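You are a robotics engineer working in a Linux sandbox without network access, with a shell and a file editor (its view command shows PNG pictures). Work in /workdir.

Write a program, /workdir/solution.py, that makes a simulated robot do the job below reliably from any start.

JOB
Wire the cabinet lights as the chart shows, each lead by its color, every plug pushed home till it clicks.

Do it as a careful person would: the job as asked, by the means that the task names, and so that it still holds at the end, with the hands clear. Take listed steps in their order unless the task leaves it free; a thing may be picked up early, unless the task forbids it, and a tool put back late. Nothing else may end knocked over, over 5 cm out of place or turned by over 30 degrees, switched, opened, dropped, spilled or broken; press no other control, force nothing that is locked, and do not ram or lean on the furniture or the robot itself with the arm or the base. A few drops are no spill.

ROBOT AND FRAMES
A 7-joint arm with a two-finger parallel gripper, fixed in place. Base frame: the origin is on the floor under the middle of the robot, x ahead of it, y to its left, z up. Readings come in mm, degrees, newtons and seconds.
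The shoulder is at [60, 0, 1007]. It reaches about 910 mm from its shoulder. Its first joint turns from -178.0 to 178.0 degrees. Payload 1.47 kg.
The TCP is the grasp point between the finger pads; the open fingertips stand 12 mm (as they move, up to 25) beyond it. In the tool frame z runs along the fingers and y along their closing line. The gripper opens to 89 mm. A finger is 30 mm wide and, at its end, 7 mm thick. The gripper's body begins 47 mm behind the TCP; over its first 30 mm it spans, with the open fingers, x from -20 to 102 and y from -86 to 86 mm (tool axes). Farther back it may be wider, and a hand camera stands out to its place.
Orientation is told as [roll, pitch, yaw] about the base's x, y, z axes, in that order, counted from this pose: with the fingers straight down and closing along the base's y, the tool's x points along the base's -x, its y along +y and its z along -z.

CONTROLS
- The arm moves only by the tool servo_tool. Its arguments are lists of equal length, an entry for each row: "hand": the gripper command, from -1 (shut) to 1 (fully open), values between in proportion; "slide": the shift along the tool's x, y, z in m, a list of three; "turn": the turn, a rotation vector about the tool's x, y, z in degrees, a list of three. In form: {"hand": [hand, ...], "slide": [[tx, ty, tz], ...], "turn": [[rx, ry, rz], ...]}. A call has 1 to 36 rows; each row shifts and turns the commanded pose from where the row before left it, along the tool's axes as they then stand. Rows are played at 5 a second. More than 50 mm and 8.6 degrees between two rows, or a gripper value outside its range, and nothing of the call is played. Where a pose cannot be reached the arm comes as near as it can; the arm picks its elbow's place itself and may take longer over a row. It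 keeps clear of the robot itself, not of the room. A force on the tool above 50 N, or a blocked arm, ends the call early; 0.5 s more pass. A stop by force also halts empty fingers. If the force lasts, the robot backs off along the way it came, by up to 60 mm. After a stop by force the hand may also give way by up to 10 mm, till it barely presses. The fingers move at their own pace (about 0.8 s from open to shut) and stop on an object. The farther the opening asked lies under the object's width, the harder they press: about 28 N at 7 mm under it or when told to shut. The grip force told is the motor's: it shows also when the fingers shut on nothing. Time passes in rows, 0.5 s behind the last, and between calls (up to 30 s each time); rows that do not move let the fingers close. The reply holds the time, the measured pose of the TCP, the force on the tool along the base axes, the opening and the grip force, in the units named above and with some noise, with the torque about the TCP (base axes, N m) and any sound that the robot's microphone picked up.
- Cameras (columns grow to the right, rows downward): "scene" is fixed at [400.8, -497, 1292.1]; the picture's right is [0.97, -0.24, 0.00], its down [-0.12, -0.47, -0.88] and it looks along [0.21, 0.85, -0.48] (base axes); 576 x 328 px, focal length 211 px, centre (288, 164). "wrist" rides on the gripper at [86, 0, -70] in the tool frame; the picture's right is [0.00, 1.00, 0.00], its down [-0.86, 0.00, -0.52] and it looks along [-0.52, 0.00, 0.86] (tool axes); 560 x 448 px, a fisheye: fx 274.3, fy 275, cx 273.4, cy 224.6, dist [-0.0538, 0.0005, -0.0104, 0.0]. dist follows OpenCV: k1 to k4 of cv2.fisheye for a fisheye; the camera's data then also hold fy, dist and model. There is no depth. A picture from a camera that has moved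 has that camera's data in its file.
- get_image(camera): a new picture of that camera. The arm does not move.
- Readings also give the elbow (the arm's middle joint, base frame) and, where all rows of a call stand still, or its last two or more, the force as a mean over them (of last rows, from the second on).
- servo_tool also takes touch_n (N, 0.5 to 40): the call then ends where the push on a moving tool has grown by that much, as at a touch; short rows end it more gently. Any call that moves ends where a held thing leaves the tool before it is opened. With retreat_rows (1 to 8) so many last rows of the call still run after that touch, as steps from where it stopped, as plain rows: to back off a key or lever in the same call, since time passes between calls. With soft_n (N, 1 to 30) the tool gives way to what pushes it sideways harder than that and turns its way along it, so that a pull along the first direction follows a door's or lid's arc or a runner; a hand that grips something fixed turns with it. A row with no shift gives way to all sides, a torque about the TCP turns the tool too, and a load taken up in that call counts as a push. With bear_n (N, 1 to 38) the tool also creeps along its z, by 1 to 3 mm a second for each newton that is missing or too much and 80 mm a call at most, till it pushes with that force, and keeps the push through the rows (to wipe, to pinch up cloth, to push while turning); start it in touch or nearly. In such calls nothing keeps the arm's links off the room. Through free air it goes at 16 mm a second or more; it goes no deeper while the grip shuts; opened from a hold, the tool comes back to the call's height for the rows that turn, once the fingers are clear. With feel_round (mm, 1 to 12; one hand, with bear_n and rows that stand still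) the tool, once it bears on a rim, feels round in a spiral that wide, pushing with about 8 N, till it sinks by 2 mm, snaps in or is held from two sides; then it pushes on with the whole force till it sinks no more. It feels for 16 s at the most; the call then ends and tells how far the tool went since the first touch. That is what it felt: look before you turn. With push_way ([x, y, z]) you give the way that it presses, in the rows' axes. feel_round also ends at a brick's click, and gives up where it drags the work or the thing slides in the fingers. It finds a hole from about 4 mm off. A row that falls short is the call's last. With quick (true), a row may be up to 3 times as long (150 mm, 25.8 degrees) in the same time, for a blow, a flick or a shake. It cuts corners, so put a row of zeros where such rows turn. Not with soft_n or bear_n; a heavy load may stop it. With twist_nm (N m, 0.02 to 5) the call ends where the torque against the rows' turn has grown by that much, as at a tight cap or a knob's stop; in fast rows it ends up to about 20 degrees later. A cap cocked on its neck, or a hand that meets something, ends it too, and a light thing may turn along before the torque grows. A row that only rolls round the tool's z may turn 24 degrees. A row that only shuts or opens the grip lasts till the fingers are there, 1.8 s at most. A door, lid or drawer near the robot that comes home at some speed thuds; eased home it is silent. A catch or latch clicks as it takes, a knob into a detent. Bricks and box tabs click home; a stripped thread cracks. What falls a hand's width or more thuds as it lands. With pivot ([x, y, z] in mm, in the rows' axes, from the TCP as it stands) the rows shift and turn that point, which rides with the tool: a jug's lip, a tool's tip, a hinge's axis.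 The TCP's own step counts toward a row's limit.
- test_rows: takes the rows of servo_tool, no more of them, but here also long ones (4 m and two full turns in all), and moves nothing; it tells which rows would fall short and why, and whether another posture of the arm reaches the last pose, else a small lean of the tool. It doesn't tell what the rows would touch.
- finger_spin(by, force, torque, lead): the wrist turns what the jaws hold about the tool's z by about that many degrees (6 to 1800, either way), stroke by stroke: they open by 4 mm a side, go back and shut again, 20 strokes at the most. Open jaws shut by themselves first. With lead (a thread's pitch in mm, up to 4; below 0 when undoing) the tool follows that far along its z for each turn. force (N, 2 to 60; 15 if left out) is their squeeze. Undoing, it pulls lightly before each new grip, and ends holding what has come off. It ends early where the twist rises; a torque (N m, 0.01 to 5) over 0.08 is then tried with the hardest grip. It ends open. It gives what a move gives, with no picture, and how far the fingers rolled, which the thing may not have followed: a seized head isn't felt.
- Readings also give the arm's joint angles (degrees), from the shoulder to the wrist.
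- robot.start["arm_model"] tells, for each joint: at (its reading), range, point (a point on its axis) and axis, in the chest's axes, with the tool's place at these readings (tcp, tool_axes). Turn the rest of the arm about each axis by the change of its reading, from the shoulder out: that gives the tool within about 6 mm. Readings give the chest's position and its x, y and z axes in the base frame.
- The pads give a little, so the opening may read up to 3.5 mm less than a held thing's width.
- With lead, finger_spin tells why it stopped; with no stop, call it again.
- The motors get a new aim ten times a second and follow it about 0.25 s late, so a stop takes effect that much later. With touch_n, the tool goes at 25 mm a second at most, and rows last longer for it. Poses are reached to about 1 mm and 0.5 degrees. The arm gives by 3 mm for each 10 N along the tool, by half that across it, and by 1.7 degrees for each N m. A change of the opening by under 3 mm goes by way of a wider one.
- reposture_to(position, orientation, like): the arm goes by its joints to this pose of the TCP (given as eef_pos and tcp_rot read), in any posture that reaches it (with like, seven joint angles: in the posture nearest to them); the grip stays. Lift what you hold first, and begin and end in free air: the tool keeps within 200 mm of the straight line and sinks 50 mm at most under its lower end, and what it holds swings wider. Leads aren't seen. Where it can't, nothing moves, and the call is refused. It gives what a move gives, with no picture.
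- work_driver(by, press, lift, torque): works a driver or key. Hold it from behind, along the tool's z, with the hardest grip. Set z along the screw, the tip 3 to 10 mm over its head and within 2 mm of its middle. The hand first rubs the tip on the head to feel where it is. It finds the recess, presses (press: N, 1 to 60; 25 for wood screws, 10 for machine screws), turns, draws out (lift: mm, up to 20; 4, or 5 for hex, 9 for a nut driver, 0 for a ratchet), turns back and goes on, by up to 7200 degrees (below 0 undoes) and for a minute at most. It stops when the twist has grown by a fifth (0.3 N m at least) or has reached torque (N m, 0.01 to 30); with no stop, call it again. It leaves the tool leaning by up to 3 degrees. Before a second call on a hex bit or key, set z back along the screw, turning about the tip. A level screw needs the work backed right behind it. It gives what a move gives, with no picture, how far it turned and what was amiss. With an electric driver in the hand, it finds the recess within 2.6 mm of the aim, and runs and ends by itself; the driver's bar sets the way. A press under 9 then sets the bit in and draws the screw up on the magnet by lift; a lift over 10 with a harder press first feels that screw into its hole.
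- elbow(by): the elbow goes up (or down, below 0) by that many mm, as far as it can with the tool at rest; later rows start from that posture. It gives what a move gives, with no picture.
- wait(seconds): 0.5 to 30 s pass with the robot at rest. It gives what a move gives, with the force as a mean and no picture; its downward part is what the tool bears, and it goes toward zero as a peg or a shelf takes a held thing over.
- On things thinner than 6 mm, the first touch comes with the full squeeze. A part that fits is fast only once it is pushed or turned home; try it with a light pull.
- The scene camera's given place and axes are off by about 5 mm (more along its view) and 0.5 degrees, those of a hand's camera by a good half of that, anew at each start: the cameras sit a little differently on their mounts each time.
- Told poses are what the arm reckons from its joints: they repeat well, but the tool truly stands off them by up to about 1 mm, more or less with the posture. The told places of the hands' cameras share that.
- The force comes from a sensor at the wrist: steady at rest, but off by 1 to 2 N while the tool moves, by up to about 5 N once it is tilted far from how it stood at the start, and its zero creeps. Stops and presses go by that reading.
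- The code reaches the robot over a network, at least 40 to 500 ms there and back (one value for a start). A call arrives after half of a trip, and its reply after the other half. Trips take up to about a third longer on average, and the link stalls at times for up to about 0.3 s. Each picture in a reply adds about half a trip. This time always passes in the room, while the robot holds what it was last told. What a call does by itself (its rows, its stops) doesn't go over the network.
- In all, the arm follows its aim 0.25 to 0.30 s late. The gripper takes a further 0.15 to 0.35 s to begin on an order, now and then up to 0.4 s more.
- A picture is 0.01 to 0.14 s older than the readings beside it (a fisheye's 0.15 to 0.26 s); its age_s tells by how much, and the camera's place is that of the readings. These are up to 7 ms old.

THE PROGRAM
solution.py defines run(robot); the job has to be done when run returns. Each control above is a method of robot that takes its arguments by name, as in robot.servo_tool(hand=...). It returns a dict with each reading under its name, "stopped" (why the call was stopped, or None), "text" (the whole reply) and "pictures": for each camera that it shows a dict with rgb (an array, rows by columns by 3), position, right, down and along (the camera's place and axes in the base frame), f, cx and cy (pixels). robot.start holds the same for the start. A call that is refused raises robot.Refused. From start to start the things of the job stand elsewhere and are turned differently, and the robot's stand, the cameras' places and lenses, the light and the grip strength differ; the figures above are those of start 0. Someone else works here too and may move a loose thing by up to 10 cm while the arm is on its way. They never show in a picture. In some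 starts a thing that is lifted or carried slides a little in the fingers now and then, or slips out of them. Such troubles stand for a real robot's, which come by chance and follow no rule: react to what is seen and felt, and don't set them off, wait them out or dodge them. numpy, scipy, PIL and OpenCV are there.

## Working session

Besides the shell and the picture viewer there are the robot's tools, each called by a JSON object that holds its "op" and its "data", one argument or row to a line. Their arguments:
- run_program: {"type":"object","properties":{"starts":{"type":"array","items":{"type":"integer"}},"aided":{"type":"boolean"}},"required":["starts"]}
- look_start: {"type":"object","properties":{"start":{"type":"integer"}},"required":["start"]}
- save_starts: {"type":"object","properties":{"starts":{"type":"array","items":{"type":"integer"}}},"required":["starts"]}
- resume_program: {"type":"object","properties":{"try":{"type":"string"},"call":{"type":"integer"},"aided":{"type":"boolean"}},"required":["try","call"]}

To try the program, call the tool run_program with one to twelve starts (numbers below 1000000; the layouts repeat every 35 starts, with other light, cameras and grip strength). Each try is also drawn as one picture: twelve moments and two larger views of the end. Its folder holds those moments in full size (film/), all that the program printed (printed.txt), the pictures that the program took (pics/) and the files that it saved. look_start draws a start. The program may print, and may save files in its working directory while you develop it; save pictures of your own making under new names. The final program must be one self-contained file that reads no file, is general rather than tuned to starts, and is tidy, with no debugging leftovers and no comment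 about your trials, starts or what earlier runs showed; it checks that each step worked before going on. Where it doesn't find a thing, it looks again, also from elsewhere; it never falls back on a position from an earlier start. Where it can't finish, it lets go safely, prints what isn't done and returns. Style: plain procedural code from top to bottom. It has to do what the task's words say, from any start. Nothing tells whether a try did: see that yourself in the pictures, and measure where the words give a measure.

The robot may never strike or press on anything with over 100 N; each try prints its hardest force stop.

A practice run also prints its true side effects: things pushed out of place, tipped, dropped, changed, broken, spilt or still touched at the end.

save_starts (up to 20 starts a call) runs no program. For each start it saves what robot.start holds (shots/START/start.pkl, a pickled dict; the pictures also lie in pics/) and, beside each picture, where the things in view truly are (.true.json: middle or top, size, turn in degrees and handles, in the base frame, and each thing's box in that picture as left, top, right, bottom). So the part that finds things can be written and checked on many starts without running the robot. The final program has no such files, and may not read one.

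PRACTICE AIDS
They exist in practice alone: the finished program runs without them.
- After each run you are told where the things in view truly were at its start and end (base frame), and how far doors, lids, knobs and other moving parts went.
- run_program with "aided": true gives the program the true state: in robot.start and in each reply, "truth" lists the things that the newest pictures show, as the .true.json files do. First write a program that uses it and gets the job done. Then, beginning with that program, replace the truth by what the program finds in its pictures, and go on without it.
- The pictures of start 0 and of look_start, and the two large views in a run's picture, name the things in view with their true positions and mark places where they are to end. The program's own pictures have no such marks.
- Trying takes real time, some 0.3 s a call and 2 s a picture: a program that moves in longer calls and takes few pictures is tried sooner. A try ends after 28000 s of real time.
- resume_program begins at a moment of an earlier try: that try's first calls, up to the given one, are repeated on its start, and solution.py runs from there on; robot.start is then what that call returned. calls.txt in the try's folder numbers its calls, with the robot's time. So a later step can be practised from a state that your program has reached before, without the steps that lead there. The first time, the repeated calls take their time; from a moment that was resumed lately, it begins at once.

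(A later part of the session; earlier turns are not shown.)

{"op": "run_program", "data": {
  "starts": [814263,26047,901267,449368,310326,274091,803239,886360,904559,498203,213938,697968]
}}

```text
start 814263: the program ran to its end; ended at 383 s after 191 calls; force stops 0; side effects: none; picture: runs/030_start814263/film.png
truly, at the start (base frame, mm): red lead middle [242.0, 495.0, 743.0]; red plug middle [282.0, 611.0, 747.0], turned -52.0 degrees; red plug middle [364.0, 508.0, 747.0], turned -51.0 degrees; green lead middle [368.0, 388.0, 743.0]; green plug middle [465.0, 466.0, 747.0], turned -84.0 degrees; green plug middle [480.0, 334.0, 747.0], turned -84.0 degrees; yellow lead middle [463.0, 288.0, 743.0]; yellow plug middle [495.0, 407.0, 747.0], turned -48.0 degrees; yellow plug middle [584.0, 309.0, 747.0], turned -48.0 degrees; blue lead middle [622.0, -14.0, 742.0]; blue plug middle [589.0, 104.0, 747.0], turned -17.0 degrees; blue plug middle [715.0, 65.0, 747.0], turned -17.0 degrees
truly, at the end (base frame, mm): red lead middle [384.0, 434.0, 757.0]; red plug middle [376.0, 574.0, 776.0], turned -45.0 degrees; red plug middle [524.0, 426.0, 776.0], turned -45.0 degrees; green lead middle [470.0, 358.0, 759.0]; green plug middle [459.0, 494.0, 776.0], turned -45.0 degrees; green plug middle [554.0, 399.0, 776.0], turned -45.0 degrees; yellow lead middle [563.0, 249.0, 756.0]; yellow plug middle [609.0, 341.0, 776.0], turned -45.0 degrees; yellow plug middle [684.0, 266.0, 776.0], turned -45.0 degrees; blue lead middle [639.0, 215.0, 767.0]; blue plug middle [581.0, 369.0, 775.0], turned -45.0 degrees; blue plug middle [793.0, 157.0, 776.0], turned -45.0 degrees; wiring chart middle [738.0, 583.0, 873.0], turned -58.0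 degrees
All eight plugs are home.

start 26047: the program ran to its end; ended at 449 s after 227 calls; force stops 0; side effects: none; picture: runs/030_start26047/film.png
truly, at the start (base frame, mm): red lead middle [38.0, 424.0, 742.0]; red plug middle [92.0, 535.0, 747.0], turned -58.0 degrees; red plug middle [160.0, 422.0, 747.0], turned -58.0 degrees; green lead middle [153.0, 413.0, 743.0]; green plug middle [227.0, 513.0, 747.0], turned -69.0 degrees; green plug middle [275.0, 390.0, 747.0], turned -69.0 degrees; yellow lead middle [363.0, 264.0, 743.0]; yellow plug middle [384.0, 385.0, 747.0], turned -43.0 degrees; yellow plug middle [482.0, 295.0, 747.0], turned -42.0 degrees; blue lead middle [371.0, 189.0, 744.0]; blue plug middle [423.0, 300.0, 747.0], turned -58.0 degrees; blue plug middle [493.0, 188.0, 747.0], turned -57.0 degrees; leg socket middle [633.0, -95.0, 758.0], turned -45.0 degrees; leg tube middle [704.0, -25.0, 791.0], turned -45.0 degrees; leg tube middle [767.0, 39.0, 791.0], turned -45.0 degrees; leg tube middle [767.0, -88.0, 791.0], turned -45.0 degrees
truly, at the end (base frame, mm): red lead middle [206.0, 470.0, 760.0]; red plug middle [199.0, 609.0, 776.0], turned -45.0 degrees; red plug middle [348.0, 461.0, 776.0], turned -45.0 degrees; green lead middle [248.0, 417.0, 758.0]; green plug middle [282.0, 530.0, 776.0], turned -45.0 degrees; green plug middle [377.0, 434.0, 776.0], turned -46.0 degrees; yellow lead middle [398.0, 266.0, 756.0]; yellow plug middle [432.0, 376.0, 776.0], turned -45.0 degrees; yellow plug middle [507.0, 302.0, 776.0], turned -45.0 degrees; blue lead middle [462.0, 250.0, 768.0]; blue plug middle [404.0, 404.0, 776.0], turned -45.0 degrees; blue plug middle [616.0, 192.0, 776.0], turned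 -45.0 degrees; wiring chart middle [548.0, 656.0, 873.0], turned -58.0 degrees
All eight plugs are home.

start 901267: the program ran to its end; ended at 415 s after 191 calls; force stops 0; side effects: none; picture: runs/030_start901267/film.png
truly, at the start (base frame, mm): red lead middle [205.0, 350.0, 739.0]; red plug middle [198.0, 472.0, 747.0], turned -29.0 degrees; red plug middle [313.0, 407.0, 747.0], turned -29.0 degrees; green lead middle [375.0, 256.0, 743.0]; green plug middle [372.0, 380.0, 747.0], turned -31.0 degrees; green plug middle [486.0, 313.0, 747.0], turned -32.0 degrees; yellow lead middle [432.0, 295.0, 743.0]; yellow plug middle [481.0, 408.0, 747.0], turned -56.0 degrees; yellow plug middle [554.0, 298.0, 747.0], turned -56.0 degrees; blue lead middle [514.0, 87.0, 742.0]; blue plug middle [554.0, 203.0, 747.0], turned -52.0 degrees; blue plug middle [636.0, 100.0, 747.0], turned -51.0 degrees
truly, at the end (base frame, mm): red lead middle [314.0, 505.0, 756.0]; red plug middle [305.0, 645.0, 776.0], turned -45.0 degrees; red plug middle [454.0, 496.0, 776.0], turned -45.0 degrees; green lead middle [364.0, 443.0, 757.0]; green plug middle [388.0, 565.0, 776.0], turned -45.0 degrees; green plug middle [484.0, 470.0, 776.0], turned -45.0 degrees; yellow lead middle [502.0, 303.0, 756.0]; yellow plug middle [539.0, 411.0, 776.0], turned -45.0 degrees; yellow plug middle [613.0, 337.0, 776.0], turned -45.0 degrees; blue lead middle [568.0, 286.0, 767.0]; blue plug middle [510.0, 440.0, 776.0], turned -45.0 degrees; blue plug middle [722.0, 228.0, 776.0], turned -45.0 degrees; wiring chart middle [743.0, 580.0, 873.0], turned -53.0 degrees
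All eight plugs are home.

start 449368: the program ran to its end; ended at 444 s after 244 calls; force stops 0; side effects: none; picture: runs/030_start449368/film.png
truly, at the start (base frame, mm): red lead middle [130.0, 385.0, 743.0]; red plug middle [216.0, 473.0, 747.0], turned -77.0 degrees; red plug middle [246.0, 344.0, 747.0], turned -77.0 degrees; green lead middle [289.0, 224.0, 743.0]; green plug middle [353.0, 330.0, 747.0], turned -63.0 degrees; green plug middle [413.0, 213.0, 747.0], turned -68.0 degrees; yellow lead middle [378.0, 163.0, 744.0]; yellow plug middle [393.0, 285.0, 747.0], turned -40.0 degrees; yellow plug middle [494.0, 200.0, 747.0], turned -40.0 degrees; blue lead middle [393.0, 9.0, 735.0]; blue plug middle [475.0, 97.0, 747.0], turned -67.0 degrees; blue plug middle [505.0, -3.0, 747.0], turned -71.0 degrees
truly, at the end (base frame, mm): red lead middle [313.0, 363.0, 759.0]; red plug middle [305.0, 503.0, 776.0], turned -45.0 degrees; red plug middle [454.0, 355.0, 776.0], turned -45.0 degrees; green lead middle [362.0, 304.0, 757.0]; green plug middle [388.0, 424.0, 776.0], turned -45.0 degrees; green plug middle [484.0, 328.0, 776.0], turned -45.0 degrees; yellow lead middle [505.0, 160.0, 756.0]; yellow plug middle [538.0, 270.0, 777.0], turned -45.0 degrees; yellow plug middle [613.0, 196.0, 776.0], turned -45.0 degrees; blue lead middle [568.0, 144.0, 767.0]; blue plug middle [510.0, 298.0, 776.0], turned -45.0 degrees; blue plug middle [722.0, 86.0, 776.0], turned -45.0 degrees; wiring chart middle [718.0, 479.0, 873.0], turned -53.0 degrees
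All eight plugs are home.

start 310326: the program ran to its end; ended at 442 s after 225 calls; force stops 0; side effects: none; picture: runs/030_start310326/film.png
truly, at the start (base frame, mm): red lead middle [196.0, 486.0, 743.0]; red plug middle [281.0, 576.0, 747.0], turned -76.0 degrees; red plug middle [313.0, 448.0, 747.0], turned -76.0 degrees; green lead middle [359.0, 309.0, 743.0]; green plug middle [384.0, 433.0, 747.0], turned -45.0 degrees; green plug middle [478.0, 340.0, 747.0], turned -45.0 degrees; yellow lead middle [389.0, 143.0, 742.0]; yellow plug middle [361.0, 263.0, 747.0], turned -19.0 degrees; yellow plug middle [486.0, 219.0, 747.0], turned -19.0 degrees; blue lead middle [647.0, 2.0, 743.0]; blue plug middle [674.0, 121.0, 747.0], turned -45.0 degrees
truly, at the end (base frame, mm): red lead middle [348.0, 398.0, 760.0]; red plug middle [340.0, 539.0, 776.0], turned -45.0 degrees; red plug middle [489.0, 390.0, 776.0], turned -45.0 degrees; green lead middle [400.0, 337.0, 757.0]; green plug middle [423.0, 459.0, 776.0], turned -45.0 degrees; green plug middle [519.0, 364.0, 776.0], turned -45.0 degrees; yellow lead middle [540.0, 194.0, 756.0]; yellow plug middle [574.0, 305.0, 775.0], turned -45.0 degrees; yellow plug middle [648.0, 231.0, 776.0], turned -45.0 degrees; blue lead middle [604.0, 179.0, 767.0]; blue plug middle [546.0, 334.0, 776.0], turned -45.0 degrees; blue plug middle [758.0, 122.0, 776.0], turned -45.0 degrees; wiring chart middle [775.0, 527.0, 873.0], turned -48.0 degrees
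All eight plugs are home.

start 274091: the program ran to its end; ended at 358 s after 193 calls; force stops 0; side effects: none; picture: runs/030_start274091/film.png
truly, at the start (base frame, mm): red lead middle [244.0, 506.0, 743.0]; red plug middle [240.0, 628.0, 747.0], turned -30.0 degrees; red plug middle [354.0, 562.0, 747.0], turned -30.0 degrees; green lead middle [417.0, 265.0, 744.0]; green plug middle [444.0, 386.0, 747.0], turned -44.0 degrees; green plug middle [539.0, 294.0, 747.0], turned -44.0 degrees; yellow lead middle [485.0, 229.0, 743.0]; yellow plug middle [503.0, 351.0, 747.0], turned -41.0 degrees; yellow plug middle [602.0, 265.0, 747.0], turned -41.0 degrees; blue lead middle [609.0, 69.0, 743.0]; blue plug middle [658.0, 182.0, 747.0], turned -56.0 degrees; blue plug middle [732.0, 72.0, 747.0], turned -56.0 degrees
truly, at the end (base frame, mm): red lead middle [349.0, 470.0, 756.0]; red plug middle [340.0, 609.0, 776.0], turned -45.0 degrees; red plug middle [489.0, 461.0, 776.0], turned -45.0 degrees; green lead middle [397.0, 410.0, 758.0]; green plug middle [423.0, 530.0, 776.0], turned -45.0 degrees; green plug middle [519.0, 434.0, 776.0], turned -45.0 degrees; yellow lead middle [540.0, 266.0, 756.0]; yellow plug middle [574.0, 376.0, 776.0], turned -45.0 degrees; yellow plug middle [648.0, 302.0, 776.0], turned -45.0 degrees; blue lead middle [604.0, 250.0, 767.0]; blue plug middle [546.0, 404.0, 776.0], turned -45.0 degrees; blue plug middle [758.0, 192.0, 776.0], turned -45.0 degrees; wiring chart middle [698.0, 633.0, 873.0], turned -57.0 degrees
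All eight plugs are home.

start 803239: the program ran to its end; ended at 499 s after 265 calls; force stops 0; side effects: none; picture: runs/030_start803239/film.png
truly, at the start (base frame, mm): red lead middle [290.0, 397.0, 743.0]; red plug middle [370.0, 490.0, 747.0], turned -73.0 degrees; red plug middle [408.0, 364.0, 747.0], turned -73.0 degrees; green lead middle [461.0, 243.0, 743.0]; green plug middle [505.0, 363.0, 747.0], turned -46.0 degrees; green plug middle [580.0, 257.0, 747.0], turned -52.0 degrees; yellow lead middle [477.0, 255.0, 744.0]; yellow plug middle [452.0, 372.0, 747.0], turned -21.0 degrees; yellow plug middle [586.0, 326.0, 747.0], turned -31.0 degrees; blue lead middle [621.0, 139.0, 743.0]; blue plug middle [657.0, 257.0, 747.0], turned -50.0 degrees; blue plug middle [743.0, 156.0, 747.0], turned -50.0 degrees
truly, at the end (base frame, mm): red lead middle [385.0, 434.0, 757.0]; red plug middle [376.0, 574.0, 776.0], turned -45.0 degrees; red plug middle [524.0, 425.0, 776.0], turned -45.0 degrees; green lead middle [455.0, 360.0, 760.0]; green plug middle [459.0, 494.0, 776.0], turned -45.0 degrees; green plug middle [554.0, 399.0, 776.0], turned -45.0 degrees; yellow lead middle [557.0, 263.0, 757.0]; yellow plug middle [608.0, 341.0, 776.0], turned -48.0 degrees; yellow plug middle [683.0, 266.0, 777.0], turned -45.0 degrees; blue lead middle [639.0, 216.0, 766.0]; blue plug middle [581.0, 369.0, 776.0], turned -44.0 degrees; blue plug middle [793.0, 157.0, 776.0], turned -45.0 degrees; wiring chart middle [806.0, 536.0, 873.0], turned -59.0 degrees
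All eight plugs are home.

start 886360: the program ran to its end; ended at 403 s after 209 calls; force stops 0; side effects: none; picture: runs/030_start886360/film.png
truly, at the start (base frame, mm): red lead middle [133.0, 537.0, 743.0]; red plug middle [193.0, 644.0, 747.0], turned -62.0 degrees; red plug middle [256.0, 528.0, 747.0], turned -62.0 degrees; green lead middle [261.0, 387.0, 743.0]; green plug middle [302.0, 505.0, 747.0], turned -51.0 degrees; green plug middle [384.0, 401.0, 747.0], turned -51.0 degrees; yellow lead middle [279.0, 315.0, 744.0]; yellow plug middle [344.0, 420.0, 747.0], turned -64.0 degrees; yellow plug middle [401.0, 301.0, 747.0], turned -64.0 degrees; blue lead middle [458.0, 210.0, 743.0]; blue plug middle [544.0, 296.0, 747.0], turned -78.0 degrees; blue plug middle [573.0, 167.0, 747.0], turned -78.0 degrees
truly, at the end (base frame, mm): red lead middle [242.0, 504.0, 759.0]; red plug middle [234.0, 645.0, 776.0], turned -45.0 degrees; red plug middle [383.0, 496.0, 776.0], turned -45.0 degrees; green lead middle [293.0, 443.0, 757.0]; green plug middle [317.0, 565.0, 776.0], turned -45.0 degrees; green plug middle [413.0, 470.0, 776.0], turned -45.0 degrees; yellow lead middle [432.0, 303.0, 756.0]; yellow plug middle [468.0, 411.0, 776.0], turned -45.0 degrees; yellow plug middle [542.0, 337.0, 776.0], turned -45.0 degrees; blue lead middle [497.0, 286.0, 768.0]; blue plug middle [440.0, 440.0, 776.0], turned -45.0 degrees; blue plug middle [652.0, 228.0, 776.0], turned -45.0 degrees; wiring chart middle [642.0, 609.0, 873.0], turned -41.0 degrees
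All eight plugs are home.

start 904559: the program ran to its end; ended at 436 s after 212 calls; force stops 0; side effects: none; picture: runs/030_start904559/film.png
truly, at the start (base frame, mm): red lead middle [214.0, 338.0, 743.0]; red plug middle [228.0, 452.0, 747.0], turned -45.0 degrees; red plug middle [336.0, 379.0, 747.0], turned -42.0 degrees; green lead middle [265.0, 356.0, 743.0]; green plug middle [323.0, 465.0, 747.0], turned -59.0 degrees; green plug middle [390.0, 351.0, 747.0], turned -59.0 degrees; yellow lead middle [426.0, 272.0, 743.0]; yellow plug middle [460.0, 389.0, 747.0], turned -49.0 degrees; yellow plug middle [547.0, 290.0, 747.0], turned -49.0 degrees; blue lead middle [529.0, 107.0, 743.0]; blue plug middle [549.0, 228.0, 747.0], turned -42.0 degrees; blue plug middle [647.0, 140.0, 747.0], turned -42.0 degrees; leg socket middle [704.0, -95.0, 758.0], turned -45.0 degrees; leg tube middle [774.0, -25.0, 791.0], turned -45.0 degrees
truly, at the end (base frame, mm): red lead middle [278.0, 468.0, 759.0]; red plug middle [270.0, 609.0, 776.0], turned -45.0 degrees; red plug middle [418.0, 461.0, 776.0], turned -45.0 degrees; green lead middle [327.0, 410.0, 757.0]; green plug middle [353.0, 530.0, 776.0], turned -45.0 degrees; green plug middle [448.0, 434.0, 776.0], turned -45.0 degrees; yellow lead middle [467.0, 268.0, 757.0]; yellow plug middle [503.0, 376.0, 776.0], turned -45.0 degrees; yellow plug middle [577.0, 302.0, 776.0], turned -45.0 degrees; blue lead middle [533.0, 250.0, 768.0]; blue plug middle [475.0, 404.0, 776.0], turned -45.0 degrees; blue plug middle [687.0, 192.0, 776.0], turned -45.0 degrees; wiring chart middle [559.0, 675.0, 873.0], turned -44.0 degrees
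All eight plugs are home.

start 498203: the program ran to its end; ended at 388 s after 208 calls; force stops 0; side effects: none; picture: runs/030_start498203/film.png
truly, at the start (base frame, mm): red lead middle [266.0, 406.0, 743.0]; red plug middle [287.0, 527.0, 747.0], turned -42.0 degrees; red plug middle [384.0, 438.0, 747.0], turned -42.0 degrees; green lead middle [428.0, 225.0, 743.0]; green plug middle [402.0, 340.0, 747.0], turned -15.0 degrees; green plug middle [530.0, 306.0, 747.0], turned -15.0 degrees; yellow lead middle [542.0, 92.0, 743.0]; yellow plug middle [494.0, 205.0, 747.0], turned -10.0 degrees; blue lead middle [721.0, -65.0, 743.0]; blue plug middle [682.0, 51.0, 747.0], turned -14.0 degrees
truly, at the end (base frame, mm): red lead middle [384.0, 363.0, 759.0]; red plug middle [376.0, 503.0, 776.0], turned -45.0 degrees; red plug middle [524.0, 355.0, 776.0], turned -45.0 degrees; green lead middle [425.0, 312.0, 757.0]; green plug middle [459.0, 424.0, 776.0], turned -45.0 degrees; green plug middle [554.0, 328.0, 776.0], turned -45.0 degrees; yellow lead middle [573.0, 162.0, 757.0]; yellow plug middle [609.0, 270.0, 776.0], turned -45.0 degrees; yellow plug middle [684.0, 196.0, 776.0], turned -45.0 degrees; blue lead middle [639.0, 144.0, 768.0]; blue plug middle [581.0, 298.0, 776.0], turned -45.0 degrees; blue plug middle [793.0, 86.0, 776.0], turned -45.0 degrees; wiring chart middle [804.0, 406.0, 873.0], turned -48.0 degrees
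All eight plugs are home.

start 213938: the program ran to its end; ended at 377 s after 189 calls; force stops 0; side effects: none; picture: runs/030_start213938/film.png
truly, at the start (base frame, mm): red lead middle [329.0, 286.0, 744.0]; red plug middle [325.0, 409.0, 747.0], turned -31.0 degrees; red plug middle [439.0, 341.0, 747.0], turned -31.0 degrees; green lead middle [391.0, 266.0, 743.0]; green plug middle [387.0, 390.0, 747.0], turned -30.0 degrees; green plug middle [501.0, 324.0, 747.0], turned -30.0 degrees; yellow lead middle [513.0, 159.0, 743.0]; yellow plug middle [523.0, 281.0, 747.0], turned -37.0 degrees; yellow plug middle [628.0, 201.0, 747.0], turned -37.0 degrees; blue lead middle [659.0, 25.0, 743.0]; blue plug middle [648.0, 147.0, 747.0], turned -27.0 degrees; blue plug middle [766.0, 86.0, 747.0], turned -27.0 degrees
truly, at the end (base frame, mm): red lead middle [385.0, 433.0, 759.0]; red plug middle [376.0, 574.0, 776.0], turned -45.0 degrees; red plug middle [524.0, 426.0, 776.0], turned -45.0 degrees; green lead middle [433.0, 374.0, 757.0]; green plug middle [459.0, 494.0, 776.0], turned -45.0 degrees; green plug middle [554.0, 399.0, 776.0], turned -45.0 degrees; yellow lead middle [573.0, 232.0, 756.0]; yellow plug middle [609.0, 341.0, 776.0], turned -45.0 degrees; yellow plug middle [684.0, 266.0, 776.0], turned -45.0 degrees; blue lead middle [639.0, 215.0, 768.0]; blue plug middle [581.0, 369.0, 776.0], turned -45.0 degrees; blue plug middle [793.0, 157.0, 776.0], turned -45.0 degrees; wiring chart middle [720.0, 606.0, 873.0], turned -30.0 degrees
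All eight plugs are home.

start 697968: the program ran to its end; ended at 359 s after 189 calls; force stops 0; side effects: none; picture: runs/030_start697968/film.png
truly, at the start (base frame, mm): red lead middle [267.0, 371.0, 743.0]; red plug middle [219.0, 484.0, 747.0], turned -10.0 degrees; red plug middle [350.0, 461.0, 747.0], turned -10.0 degrees; green lead middle [432.0, 220.0, 744.0]; green plug middle [455.0, 342.0, 747.0], turned -43.0 degrees; green plug middle [552.0, 253.0, 747.0], turned -43.0 degrees; yellow lead middle [524.0, 141.0, 743.0]; yellow plug middle [503.0, 262.0, 747.0], turned -24.0 degrees; yellow plug middle [625.0, 210.0, 747.0], turned -23.0 degrees; blue lead middle [683.0, 56.0, 743.0]; blue plug middle [729.0, 170.0, 747.0], turned -55.0 degrees; blue plug middle [806.0, 62.0, 747.0], turned -55.0 degrees
truly, at the end (base frame, mm): red lead middle [384.0, 434.0, 756.0]; red plug middle [376.0, 574.0, 776.0], turned -45.0 degrees; red plug middle [524.0, 426.0, 776.0], turned -45.0 degrees; green lead middle [433.0, 374.0, 758.0]; green plug middle [459.0, 494.0, 776.0], turned -45.0 degrees; green plug middle [554.0, 399.0, 776.0], turned -45.0 degrees; yellow lead middle [576.0, 230.0, 756.0]; yellow plug middle [609.0, 341.0, 776.0], turned -45.0 degrees; yellow plug middle [684.0, 267.0, 776.0], turned -45.0 degrees; blue lead middle [639.0, 215.0, 767.0]; blue plug middle [581.0, 369.0, 776.0], turned -45.0 degrees; blue plug middle [793.0, 157.0, 776.0], turned -45.0 degrees; wiring chart middle [725.0, 636.0, 873.0], turned -33.0 degrees
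All eight plugs are home.
```

{"op": "run_program", "data": {
  "starts": [188468,676327,123056,298830,405665,77291,787982,873341,838464,592282,891035,841234]
}}

```text
start 188468: the program ran to its end; ended at 625 s after 283 calls; force stops 0; side effects: none; picture: runs/031_start188468/film.png
truly, at the start (base frame, mm): red lead middle [138.0, 532.0, 743.0]; red plug middle [179.0, 648.0, 747.0], turned -52.0 degrees; red plug middle [261.0, 543.0, 747.0], turned -52.0 degrees; green lead middle [363.0, 212.0, 744.0]; green plug middle [375.0, 337.0, 747.0], turned -38.0 degrees; green plug middle [479.0, 255.0, 747.0], turned -37.0 degrees; yellow lead middle [430.0, 264.0, 743.0]; yellow plug middle [485.0, 373.0, 747.0], turned -60.0 degrees; yellow plug middle [552.0, 260.0, 747.0], turned -60.0 degrees; blue lead middle [392.0, 106.0, 741.0]; blue plug middle [414.0, 227.0, 747.0], turned -45.0 degrees; blue plug middle [511.0, 136.0, 747.0], turned -43.0 degrees
truly, at the end (base frame, mm): red lead middle [272.0, 478.0, 756.0]; red plug middle [270.0, 609.0, 776.0], turned -45.0 degrees; red plug middle [418.0, 461.0, 776.0], turned -46.0 degrees; green lead middle [319.0, 429.0, 759.0]; green plug middle [353.0, 530.0, 776.0], turned -45.0 degrees; green plug middle [448.0, 434.0, 776.0], turned -45.0 degrees; yellow lead middle [472.0, 265.0, 755.0]; yellow plug middle [503.0, 376.0, 776.0], turned -45.0 degrees; yellow plug middle [577.0, 302.0, 776.0], turned -45.0 degrees; blue lead middle [533.0, 250.0, 766.0]; blue plug middle [475.0, 404.0, 777.0], turned -45.0 degrees; blue plug middle [687.0, 192.0, 776.0], turned -45.0 degrees; wiring chart middle [727.0, 533.0, 873.0], turned -58.0 degrees
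All eight plugs are home.

start 676327: the program ran to its end; ended at 352 s after 191 calls; force stops 0; side effects: none; picture: runs/031_start676327/film.png
truly, at the start (base frame, mm): red lead middle [169.0, 554.0, 743.0]; red plug middle [213.0, 669.0, 747.0], turned -54.0 degrees; red plug middle [292.0, 563.0, 747.0], turned -54.0 degrees; green lead middle [386.0, 291.0, 743.0]; green plug middle [404.0, 415.0, 747.0], turned -41.0 degrees; green plug middle [505.0, 329.0, 747.0], turned -41.0 degrees; yellow lead middle [412.0, 306.0, 744.0]; yellow plug middle [471.0, 422.0, 747.0], turned -54.0 degrees; yellow plug middle [529.0, 298.0, 747.0], turned -58.0 degrees; blue lead middle [627.0, 133.0, 743.0]; blue plug middle [675.0, 245.0, 747.0], turned -56.0 degrees; blue plug middle [749.0, 136.0, 747.0], turned -56.0 degrees
truly, at the end (base frame, mm): red lead middle [314.0, 505.0, 756.0]; red plug middle [305.0, 645.0, 776.0], turned -45.0 degrees; red plug middle [454.0, 496.0, 776.0], turned -45.0 degrees; green lead middle [399.0, 429.0, 759.0]; green plug middle [388.0, 565.0, 776.0], turned -45.0 degrees; green plug middle [484.0, 470.0, 776.0], turned -45.0 degrees; yellow lead middle [492.0, 320.0, 756.0]; yellow plug middle [539.0, 411.0, 776.0], turned -45.0 degrees; yellow plug middle [613.0, 337.0, 776.0], turned -45.0 degrees; blue lead middle [568.0, 286.0, 767.0]; blue plug middle [510.0, 440.0, 776.0], turned -45.0 degrees; blue plug middle [722.0, 228.0, 776.0], turned -45.0 degrees; wiring chart middle [706.0, 621.0, 873.0], turned -48.0 degrees
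All eight plugs are home.

start 123056: the program ran to its end; ended at 362 s after 193 calls; force stops 0; side effects: none; picture: runs/031_start123056/film.png
truly, at the start (base frame, mm): red lead middle [278.0, 464.0, 743.0]; red plug middle [318.0, 580.0, 747.0], turned -52.0 degrees; red plug middle [400.0, 477.0, 747.0], turned -52.0 degrees; green lead middle [422.0, 254.0, 744.0]; green plug middle [499.0, 352.0, 747.0], turned -70.0 degrees; green plug middle [543.0, 228.0, 747.0], turned -70.0 degrees; yellow lead middle [496.0, 204.0, 743.0]; yellow plug middle [550.0, 314.0, 747.0], turned -59.0 degrees; yellow plug middle [619.0, 201.0, 747.0], turned -59.0 degrees; blue lead middle [616.0, 56.0, 743.0]; blue plug middle [689.0, 154.0, 747.0], turned -69.0 degrees; blue plug middle [737.0, 31.0, 747.0], turned -69.0 degrees
truly, at the end (base frame, mm): red lead middle [384.0, 434.0, 756.0]; red plug middle [376.0, 574.0, 776.0], turned -45.0 degrees; red plug middle [524.0, 426.0, 776.0], turned -45.0 degrees; green lead middle [433.0, 374.0, 758.0]; green plug middle [459.0, 494.0, 776.0], turned -45.0 degrees; green plug middle [554.0, 399.0, 776.0], turned -45.0 degrees; yellow lead middle [573.0, 232.0, 756.0]; yellow plug middle [609.0, 341.0, 776.0], turned -45.0 degrees; yellow plug middle [684.0, 266.0, 776.0], turned -45.0 degrees; blue lead middle [639.0, 215.0, 768.0]; blue plug middle [581.0, 369.0, 776.0], turned -45.0 degrees; blue plug middle [793.0, 157.0, 776.0], turned -45.0 degrees; wiring chart middle [720.0, 616.0, 873.0], turned -29.0 degrees
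All eight plugs are home.

start 298830: the program ran to its end; ended at 343 s after 189 calls; force stops 0; side effects: none; picture: runs/031_start298830/film.png
truly, at the start (base frame, mm): red lead middle [200.0, 539.0, 743.0]; red plug middle [193.0, 662.0, 747.0], turned -29.0 degrees; red plug middle [308.0, 597.0, 747.0], turned -29.0 degrees; green lead middle [382.0, 306.0, 743.0]; green plug middle [425.0, 423.0, 747.0], turned -52.0 degrees; green plug middle [506.0, 319.0, 747.0], turned -52.0 degrees; yellow lead middle [432.0, 254.0, 744.0]; yellow plug middle [451.0, 375.0, 747.0], turned -42.0 degrees; yellow plug middle [549.0, 287.0, 747.0], turned -42.0 degrees; blue lead middle [520.0, 137.0, 743.0]; blue plug middle [577.0, 246.0, 747.0], turned -60.0 degrees; blue plug middle [643.0, 131.0, 747.0], turned -60.0 degrees
truly, at the end (base frame, mm): red lead middle [314.0, 505.0, 757.0]; red plug middle [305.0, 645.0, 776.0], turned -45.0 degrees; red plug middle [454.0, 496.0, 776.0], turned -45.0 degrees; green lead middle [376.0, 435.0, 757.0]; green plug middle [388.0, 565.0, 776.0], turned -45.0 degrees; green plug middle [484.0, 469.0, 776.0], turned -45.0 degrees; yellow lead middle [486.0, 343.0, 761.0]; yellow plug middle [539.0, 411.0, 776.0], turned -45.0 degrees; yellow plug middle [613.0, 337.0, 776.0], turned -45.0 degrees; blue lead middle [568.0, 285.0, 767.0]; blue plug middle [510.0, 440.0, 776.0], turned -45.0 degrees; blue plug middle [722.0, 227.0, 776.0], turned -45.0 degrees; wiring chart middle [704.0, 595.0, 873.0], turned -46.0 degrees
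All eight plugs are home.

start 405665: the program ran to its end; ended at 335 s after 193 calls; force stops 0; side effects: none; picture: runs/031_start405665/film.png
truly, at the start (base frame, mm): red lead middle [381.0, 357.0, 743.0]; red plug middle [393.0, 479.0, 747.0], turned -39.0 degrees; red plug middle [497.0, 397.0, 747.0], turned -37.0 degrees; green lead middle [419.0, 310.0, 744.0]; green plug middle [427.0, 435.0, 747.0], turned -34.0 degrees; green plug middle [534.0, 358.0, 747.0], turned -38.0 degrees; yellow lead middle [468.0, 191.0, 743.0]; yellow plug middle [553.0, 268.0, 747.0], turned -80.0 degrees; yellow plug middle [586.0, 162.0, 747.0], turned -74.0 degrees; blue lead middle [551.0, 81.0, 744.0]; blue plug middle [544.0, 209.0, 747.0], turned -30.0 degrees; blue plug middle [669.0, 126.0, 747.0], turned -35.0 degrees
truly, at the end (base frame, mm): red lead middle [384.0, 434.0, 757.0]; red plug middle [376.0, 574.0, 776.0], turned -45.0 degrees; red plug middle [524.0, 426.0, 776.0], turned -45.0 degrees; green lead middle [433.0, 374.0, 758.0]; green plug middle [459.0, 494.0, 776.0], turned -45.0 degrees; green plug middle [554.0, 399.0, 776.0], turned -45.0 degrees; yellow lead middle [572.0, 233.0, 756.0]; yellow plug middle [609.0, 341.0, 776.0], turned -45.0 degrees; yellow plug middle [683.0, 266.0, 776.0], turned -45.0 degrees; blue lead middle [639.0, 215.0, 768.0]; blue plug middle [581.0, 369.0, 776.0], turned -45.0 degrees; blue plug middle [793.0, 157.0, 776.0], turned -45.0 degrees; wiring chart middle [800.0, 515.0, 873.0], turned -36.0 degrees
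All eight plugs are home.

start 77291: the program ran to its end; ended at 347 s after 191 calls; force stops 0; side effects: none; picture: runs/031_start77291/film.png
truly, at the start (base frame, mm): red lead middle [177.0, 319.0, 741.0]; red plug middle [213.0, 436.0, 747.0], turned -49.0 degrees; red plug middle [299.0, 336.0, 747.0], turned -49.0 degrees; green lead middle [361.0, 301.0, 743.0]; green plug middle [405.0, 420.0, 747.0], turned -54.0 degrees; green plug middle [482.0, 313.0, 747.0], turned -54.0 degrees; yellow lead middle [448.0, 105.0, 743.0]; yellow plug middle [449.0, 228.0, 747.0], turned -33.0 degrees; yellow plug middle [560.0, 156.0, 747.0], turned -33.0 degrees; blue lead middle [532.0, -23.0, 741.0]; blue plug middle [580.0, 90.0, 747.0], turned -56.0 degrees; blue plug middle [655.0, -19.0, 747.0], turned -56.0 degrees
truly, at the end (base frame, mm): red lead middle [348.0, 398.0, 760.0]; red plug middle [340.0, 539.0, 776.0], turned -45.0 degrees; red plug middle [489.0, 390.0, 776.0], turned -45.0 degrees; green lead middle [402.0, 335.0, 757.0]; green plug middle [423.0, 459.0, 776.0], turned -45.0 degrees; green plug middle [519.0, 364.0, 776.0], turned -45.0 degrees; yellow lead middle [538.0, 197.0, 757.0]; yellow plug middle [574.0, 305.0, 776.0], turned -45.0 degrees; yellow plug middle [648.0, 231.0, 776.0], turned -45.0 degrees; blue lead middle [603.0, 180.0, 768.0]; blue plug middle [546.0, 334.0, 776.0], turned -45.0 degrees; blue plug middle [758.0, 121.0, 776.0], turned -45.0 degrees; wiring chart middle [640.0, 592.0, 873.0], turned -40.0 degrees
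All eight plugs are home.

start 787982: the program ran to its end; ended at 334 s after 191 calls; force stops 0; side effects: none; picture: runs/031_start787982/film.png
truly, at the start (base frame, mm): red lead middle [335.0, 367.0, 744.0]; red plug middle [390.0, 477.0, 747.0], turned -59.0 degrees; red plug middle [456.0, 363.0, 747.0], turned -58.0 degrees; green lead middle [342.0, 317.0, 743.0]; green plug middle [425.0, 410.0, 747.0], turned -74.0 degrees; green plug middle [461.0, 283.0, 747.0], turned -74.0 degrees; yellow lead middle [533.0, 209.0, 743.0]; yellow plug middle [588.0, 319.0, 747.0], turned -59.0 degrees; yellow plug middle [655.0, 205.0, 747.0], turned -59.0 degrees; blue lead middle [674.0, 59.0, 743.0]; blue plug middle [727.0, 170.0, 747.0], turned -58.0 degrees; blue plug middle [797.0, 58.0, 747.0], turned -58.0 degrees
truly, at the end (base frame, mm): red lead middle [385.0, 433.0, 759.0]; red plug middle [376.0, 574.0, 776.0], turned -45.0 degrees; red plug middle [524.0, 426.0, 776.0], turned -45.0 degrees; green lead middle [434.0, 373.0, 757.0]; green plug middle [459.0, 494.0, 776.0], turned -45.0 degrees; green plug middle [554.0, 399.0, 776.0], turned -45.0 degrees; yellow lead middle [573.0, 232.0, 756.0]; yellow plug middle [609.0, 341.0, 776.0], turned -45.0 degrees; yellow plug middle [684.0, 266.0, 776.0], turned -45.0 degrees; blue lead middle [639.0, 215.0, 767.0]; blue plug middle [581.0, 369.0, 775.0], turned -45.0 degrees; blue plug middle [793.0, 157.0, 776.0], turned -45.0 degrees; wiring chart middle [790.0, 506.0, 873.0], turned -47.0 degrees
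All eight plugs are home.

start 873341: the program ran to its end; ended at 448 s after 229 calls; force stops 0; side effects: none; picture: runs/031_start873341/film.png
truly, at the start (base frame, mm): red lead middle [127.0, 446.0, 743.0]; red plug middle [177.0, 558.0, 747.0], turned -56.0 degrees; red plug middle [250.0, 449.0, 747.0], turned -56.0 degrees; green lead middle [353.0, 246.0, 743.0]; green plug middle [357.0, 370.0, 747.0], turned -34.0 degrees; green plug middle [467.0, 297.0, 747.0], turned -34.0 degrees; yellow lead middle [416.0, 194.0, 744.0]; yellow plug middle [406.0, 316.0, 747.0], turned -28.0 degrees; yellow plug middle [522.0, 254.0, 747.0], turned -28.0 degrees; blue lead middle [417.0, -21.0, 736.0]; blue plug middle [420.0, 101.0, 747.0], turned -34.0 degrees; blue plug middle [530.0, 27.0, 747.0], turned -34.0 degrees; leg socket middle [668.0, -131.0, 758.0], turned -45.0 degrees; leg tube middle [739.0, -60.0, 791.0], turned -45.0 degrees; leg tube middle [803.0, 4.0, 791.0], turned -45.0 degrees
truly, at the end (base frame, mm): red lead middle [243.0, 434.0, 757.0]; red plug middle [234.0, 574.0, 776.0], turned -45.0 degrees; red plug middle [383.0, 426.0, 776.0], turned -45.0 degrees; green lead middle [310.0, 361.0, 756.0]; green plug middle [318.0, 494.0, 776.0], turned -44.0 degrees; green plug middle [413.0, 398.0, 776.0], turned -44.0 degrees; yellow lead middle [431.0, 235.0, 756.0]; yellow plug middle [468.0, 341.0, 776.0], turned -45.0 degrees; yellow plug middle [542.0, 266.0, 776.0], turned -45.0 degrees; blue lead middle [497.0, 215.0, 768.0]; blue plug middle [439.0, 369.0, 776.0], turned -45.0 degrees; blue plug middle [652.0, 157.0, 776.0], turned -45.0 degrees; wiring chart middle [548.0, 605.0, 873.0], turned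 -51.0 degrees
All eight plugs are home.

start 838464: the program ran to its end; ended at 354 s after 207 calls; force stops 0; side effects: none; picture: runs/031_start838464/film.png
truly, at the start (base frame, mm): red lead middle [388.0, 273.0, 743.0]; red plug middle [381.0, 396.0, 747.0], turned -29.0 degrees; red plug middle [496.0, 331.0, 747.0], turned -30.0 degrees; green lead middle [407.0, 213.0, 744.0]; green plug middle [417.0, 338.0, 747.0], turned -36.0 degrees; green plug middle [523.0, 259.0, 747.0], turned -37.0 degrees; yellow lead middle [525.0, 58.0, 743.0]; yellow plug middle [505.0, 179.0, 747.0], turned -23.0 degrees; blue lead middle [548.0, -11.0, 744.0]; blue plug middle [532.0, 111.0, 747.0], turned -25.0 degrees
truly, at the end (base frame, mm): red lead middle [384.0, 364.0, 756.0]; red plug middle [376.0, 503.0, 776.0], turned -45.0 degrees; red plug middle [524.0, 355.0, 776.0], turned -45.0 degrees; green lead middle [433.0, 303.0, 757.0]; green plug middle [459.0, 424.0, 776.0], turned -45.0 degrees; green plug middle [554.0, 328.0, 776.0], turned -45.0 degrees; yellow lead middle [574.0, 161.0, 756.0]; yellow plug middle [609.0, 270.0, 776.0], turned -45.0 degrees; yellow plug middle [684.0, 196.0, 776.0], turned -45.0 degrees; blue lead middle [639.0, 144.0, 768.0]; blue plug middle [581.0, 298.0, 776.0], turned -45.0 degrees; blue plug middle [793.0, 86.0, 776.0], turned -45.0 degrees; wiring chart middle [787.0, 513.0, 873.0], turned -51.0 degrees
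All eight plugs are home.

start 592282: the program ran to its end; ended at 375 s after 209 calls; force stops 0; side effects: none; picture: runs/031_start592282/film.png
truly, at the start (base frame, mm): red lead middle [99.0, 541.0, 743.0]; red plug middle [188.0, 625.0, 747.0], turned -79.0 degrees; red plug middle [212.0, 496.0, 747.0], turned -79.0 degrees; green lead middle [301.0, 348.0, 744.0]; green plug middle [329.0, 472.0, 747.0], turned -46.0 degrees; green plug middle [420.0, 375.0, 747.0], turned -44.0 degrees; yellow lead middle [303.0, 346.0, 743.0]; yellow plug middle [384.0, 442.0, 747.0], turned -72.0 degrees; yellow plug middle [419.0, 314.0, 747.0], turned -72.0 degrees; blue lead middle [516.0, 52.0, 743.0]; blue plug middle [551.0, 169.0, 747.0], turned -49.0 degrees; blue plug middle [638.0, 69.0, 747.0], turned -49.0 degrees; wiring chart middle [722.0, 566.0, 873.0], turned -43.0 degrees
truly, at the end (base frame, mm): red lead middle [278.0, 468.0, 758.0]; red plug middle [270.0, 609.0, 776.0], turned -45.0 degrees; red plug middle [418.0, 461.0, 776.0], turned -45.0 degrees; green lead middle [329.0, 408.0, 757.0]; green plug middle [353.0, 530.0, 776.0], turned -45.0 degrees; green plug middle [448.0, 434.0, 776.0], turned -45.0 degrees; yellow lead middle [454.0, 284.0, 756.0]; yellow plug middle [502.0, 377.0, 776.0], turned -49.0 degrees; yellow plug middle [577.0, 302.0, 776.0], turned -48.0 degrees; blue lead middle [533.0, 250.0, 766.0]; blue plug middle [475.0, 404.0, 776.0], turned -45.0 degrees; blue plug middle [687.0, 192.0, 775.0], turned -45.0 degrees; wiring chart middle [722.0, 566.0, 873.0], turned -43.0 degrees
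All eight plugs are home.

start 891035: the program ran to its end; ended at 375 s after 191 calls; force stops 0; side effects: none; picture: runs/031_start891035/film.png
truly, at the start (base frame, mm): red lead middle [268.0, 273.0, 744.0]; red plug middle [288.0, 394.0, 747.0], turned -44.0 degrees; red plug middle [386.0, 306.0, 747.0], turned -40.0 degrees; green lead middle [333.0, 283.0, 743.0]; green plug middle [368.0, 402.0, 747.0], turned -48.0 degrees; green plug middle [456.0, 304.0, 747.0], turned -48.0 degrees; yellow lead middle [436.0, 119.0, 743.0]; yellow plug middle [474.0, 235.0, 747.0], turned -51.0 degrees; blue lead middle [610.0, -63.0, 743.0]; blue plug middle [618.0, 59.0, 747.0], turned -36.0 degrees; blue plug middle [725.0, -19.0, 747.0], turned -36.0 degrees
truly, at the end (base frame, mm): red lead middle [314.0, 362.0, 760.0]; red plug middle [305.0, 503.0, 776.0], turned -45.0 degrees; red plug middle [454.0, 355.0, 776.0], turned -45.0 degrees; green lead middle [361.0, 305.0, 757.0]; green plug middle [388.0, 424.0, 776.0], turned -45.0 degrees; green plug middle [484.0, 328.0, 776.0], turned -45.0 degrees; yellow lead middle [503.0, 161.0, 756.0]; yellow plug middle [539.0, 270.0, 776.0], turned -45.0 degrees; yellow plug middle [613.0, 196.0, 776.0], turned -45.0 degrees; blue lead middle [568.0, 144.0, 768.0]; blue plug middle [510.0, 298.0, 776.0], turned -44.0 degrees; blue plug middle [722.0, 86.0, 776.0], turned -45.0 degrees; wiring chart middle [682.0, 456.0, 873.0], turned -48.0 degrees
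All eight plugs are home.

start 841234: the program ran to its end; ended at 380 s after 189 calls; force stops 0; side effects: none; picture: runs/031_start841234/film.png
truly, at the start (base frame, mm): red lead middle [146.0, 411.0, 743.0]; red plug middle [165.0, 532.0, 747.0], turned -41.0 degrees; red plug middle [264.0, 445.0, 747.0], turned -41.0 degrees; green lead middle [333.0, 280.0, 743.0]; green plug middle [341.0, 404.0, 747.0], turned -35.0 degrees; green plug middle [448.0, 328.0, 747.0], turned -35.0 degrees; yellow lead middle [356.0, 136.0, 744.0]; yellow plug middle [417.0, 243.0, 747.0], turned -62.0 degrees; yellow plug middle [478.0, 126.0, 747.0], turned -62.0 degrees; blue lead middle [455.0, 101.0, 743.0]; blue plug middle [465.0, 223.0, 747.0], turned -37.0 degrees; blue plug middle [570.0, 142.0, 747.0], turned -37.0 degrees; leg tube middle [774.0, -95.0, 791.0], turned -45.0 degrees; leg socket middle [704.0, -166.0, 758.0], turned -45.0 degrees
truly, at the end (base frame, mm): red lead middle [277.0, 399.0, 759.0]; red plug middle [270.0, 539.0, 776.0], turned -45.0 degrees; red plug middle [418.0, 390.0, 776.0], turned -45.0 degrees; green lead middle [328.0, 338.0, 757.0]; green plug middle [353.0, 459.0, 776.0], turned -45.0 degrees; green plug middle [448.0, 364.0, 776.0], turned -45.0 degrees; yellow lead middle [469.0, 195.0, 757.0]; yellow plug middle [503.0, 305.0, 776.0], turned -45.0 degrees; yellow plug middle [577.0, 231.0, 776.0], turned -45.0 degrees; blue lead middle [533.0, 181.0, 765.0]; blue plug middle [475.0, 334.0, 776.0], turned -45.0 degrees; blue plug middle [687.0, 122.0, 776.0], turned -45.0 degrees; wiring chart middle [595.0, 563.0, 873.0], turned -42.0 degrees
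All eight plugs are home.
```

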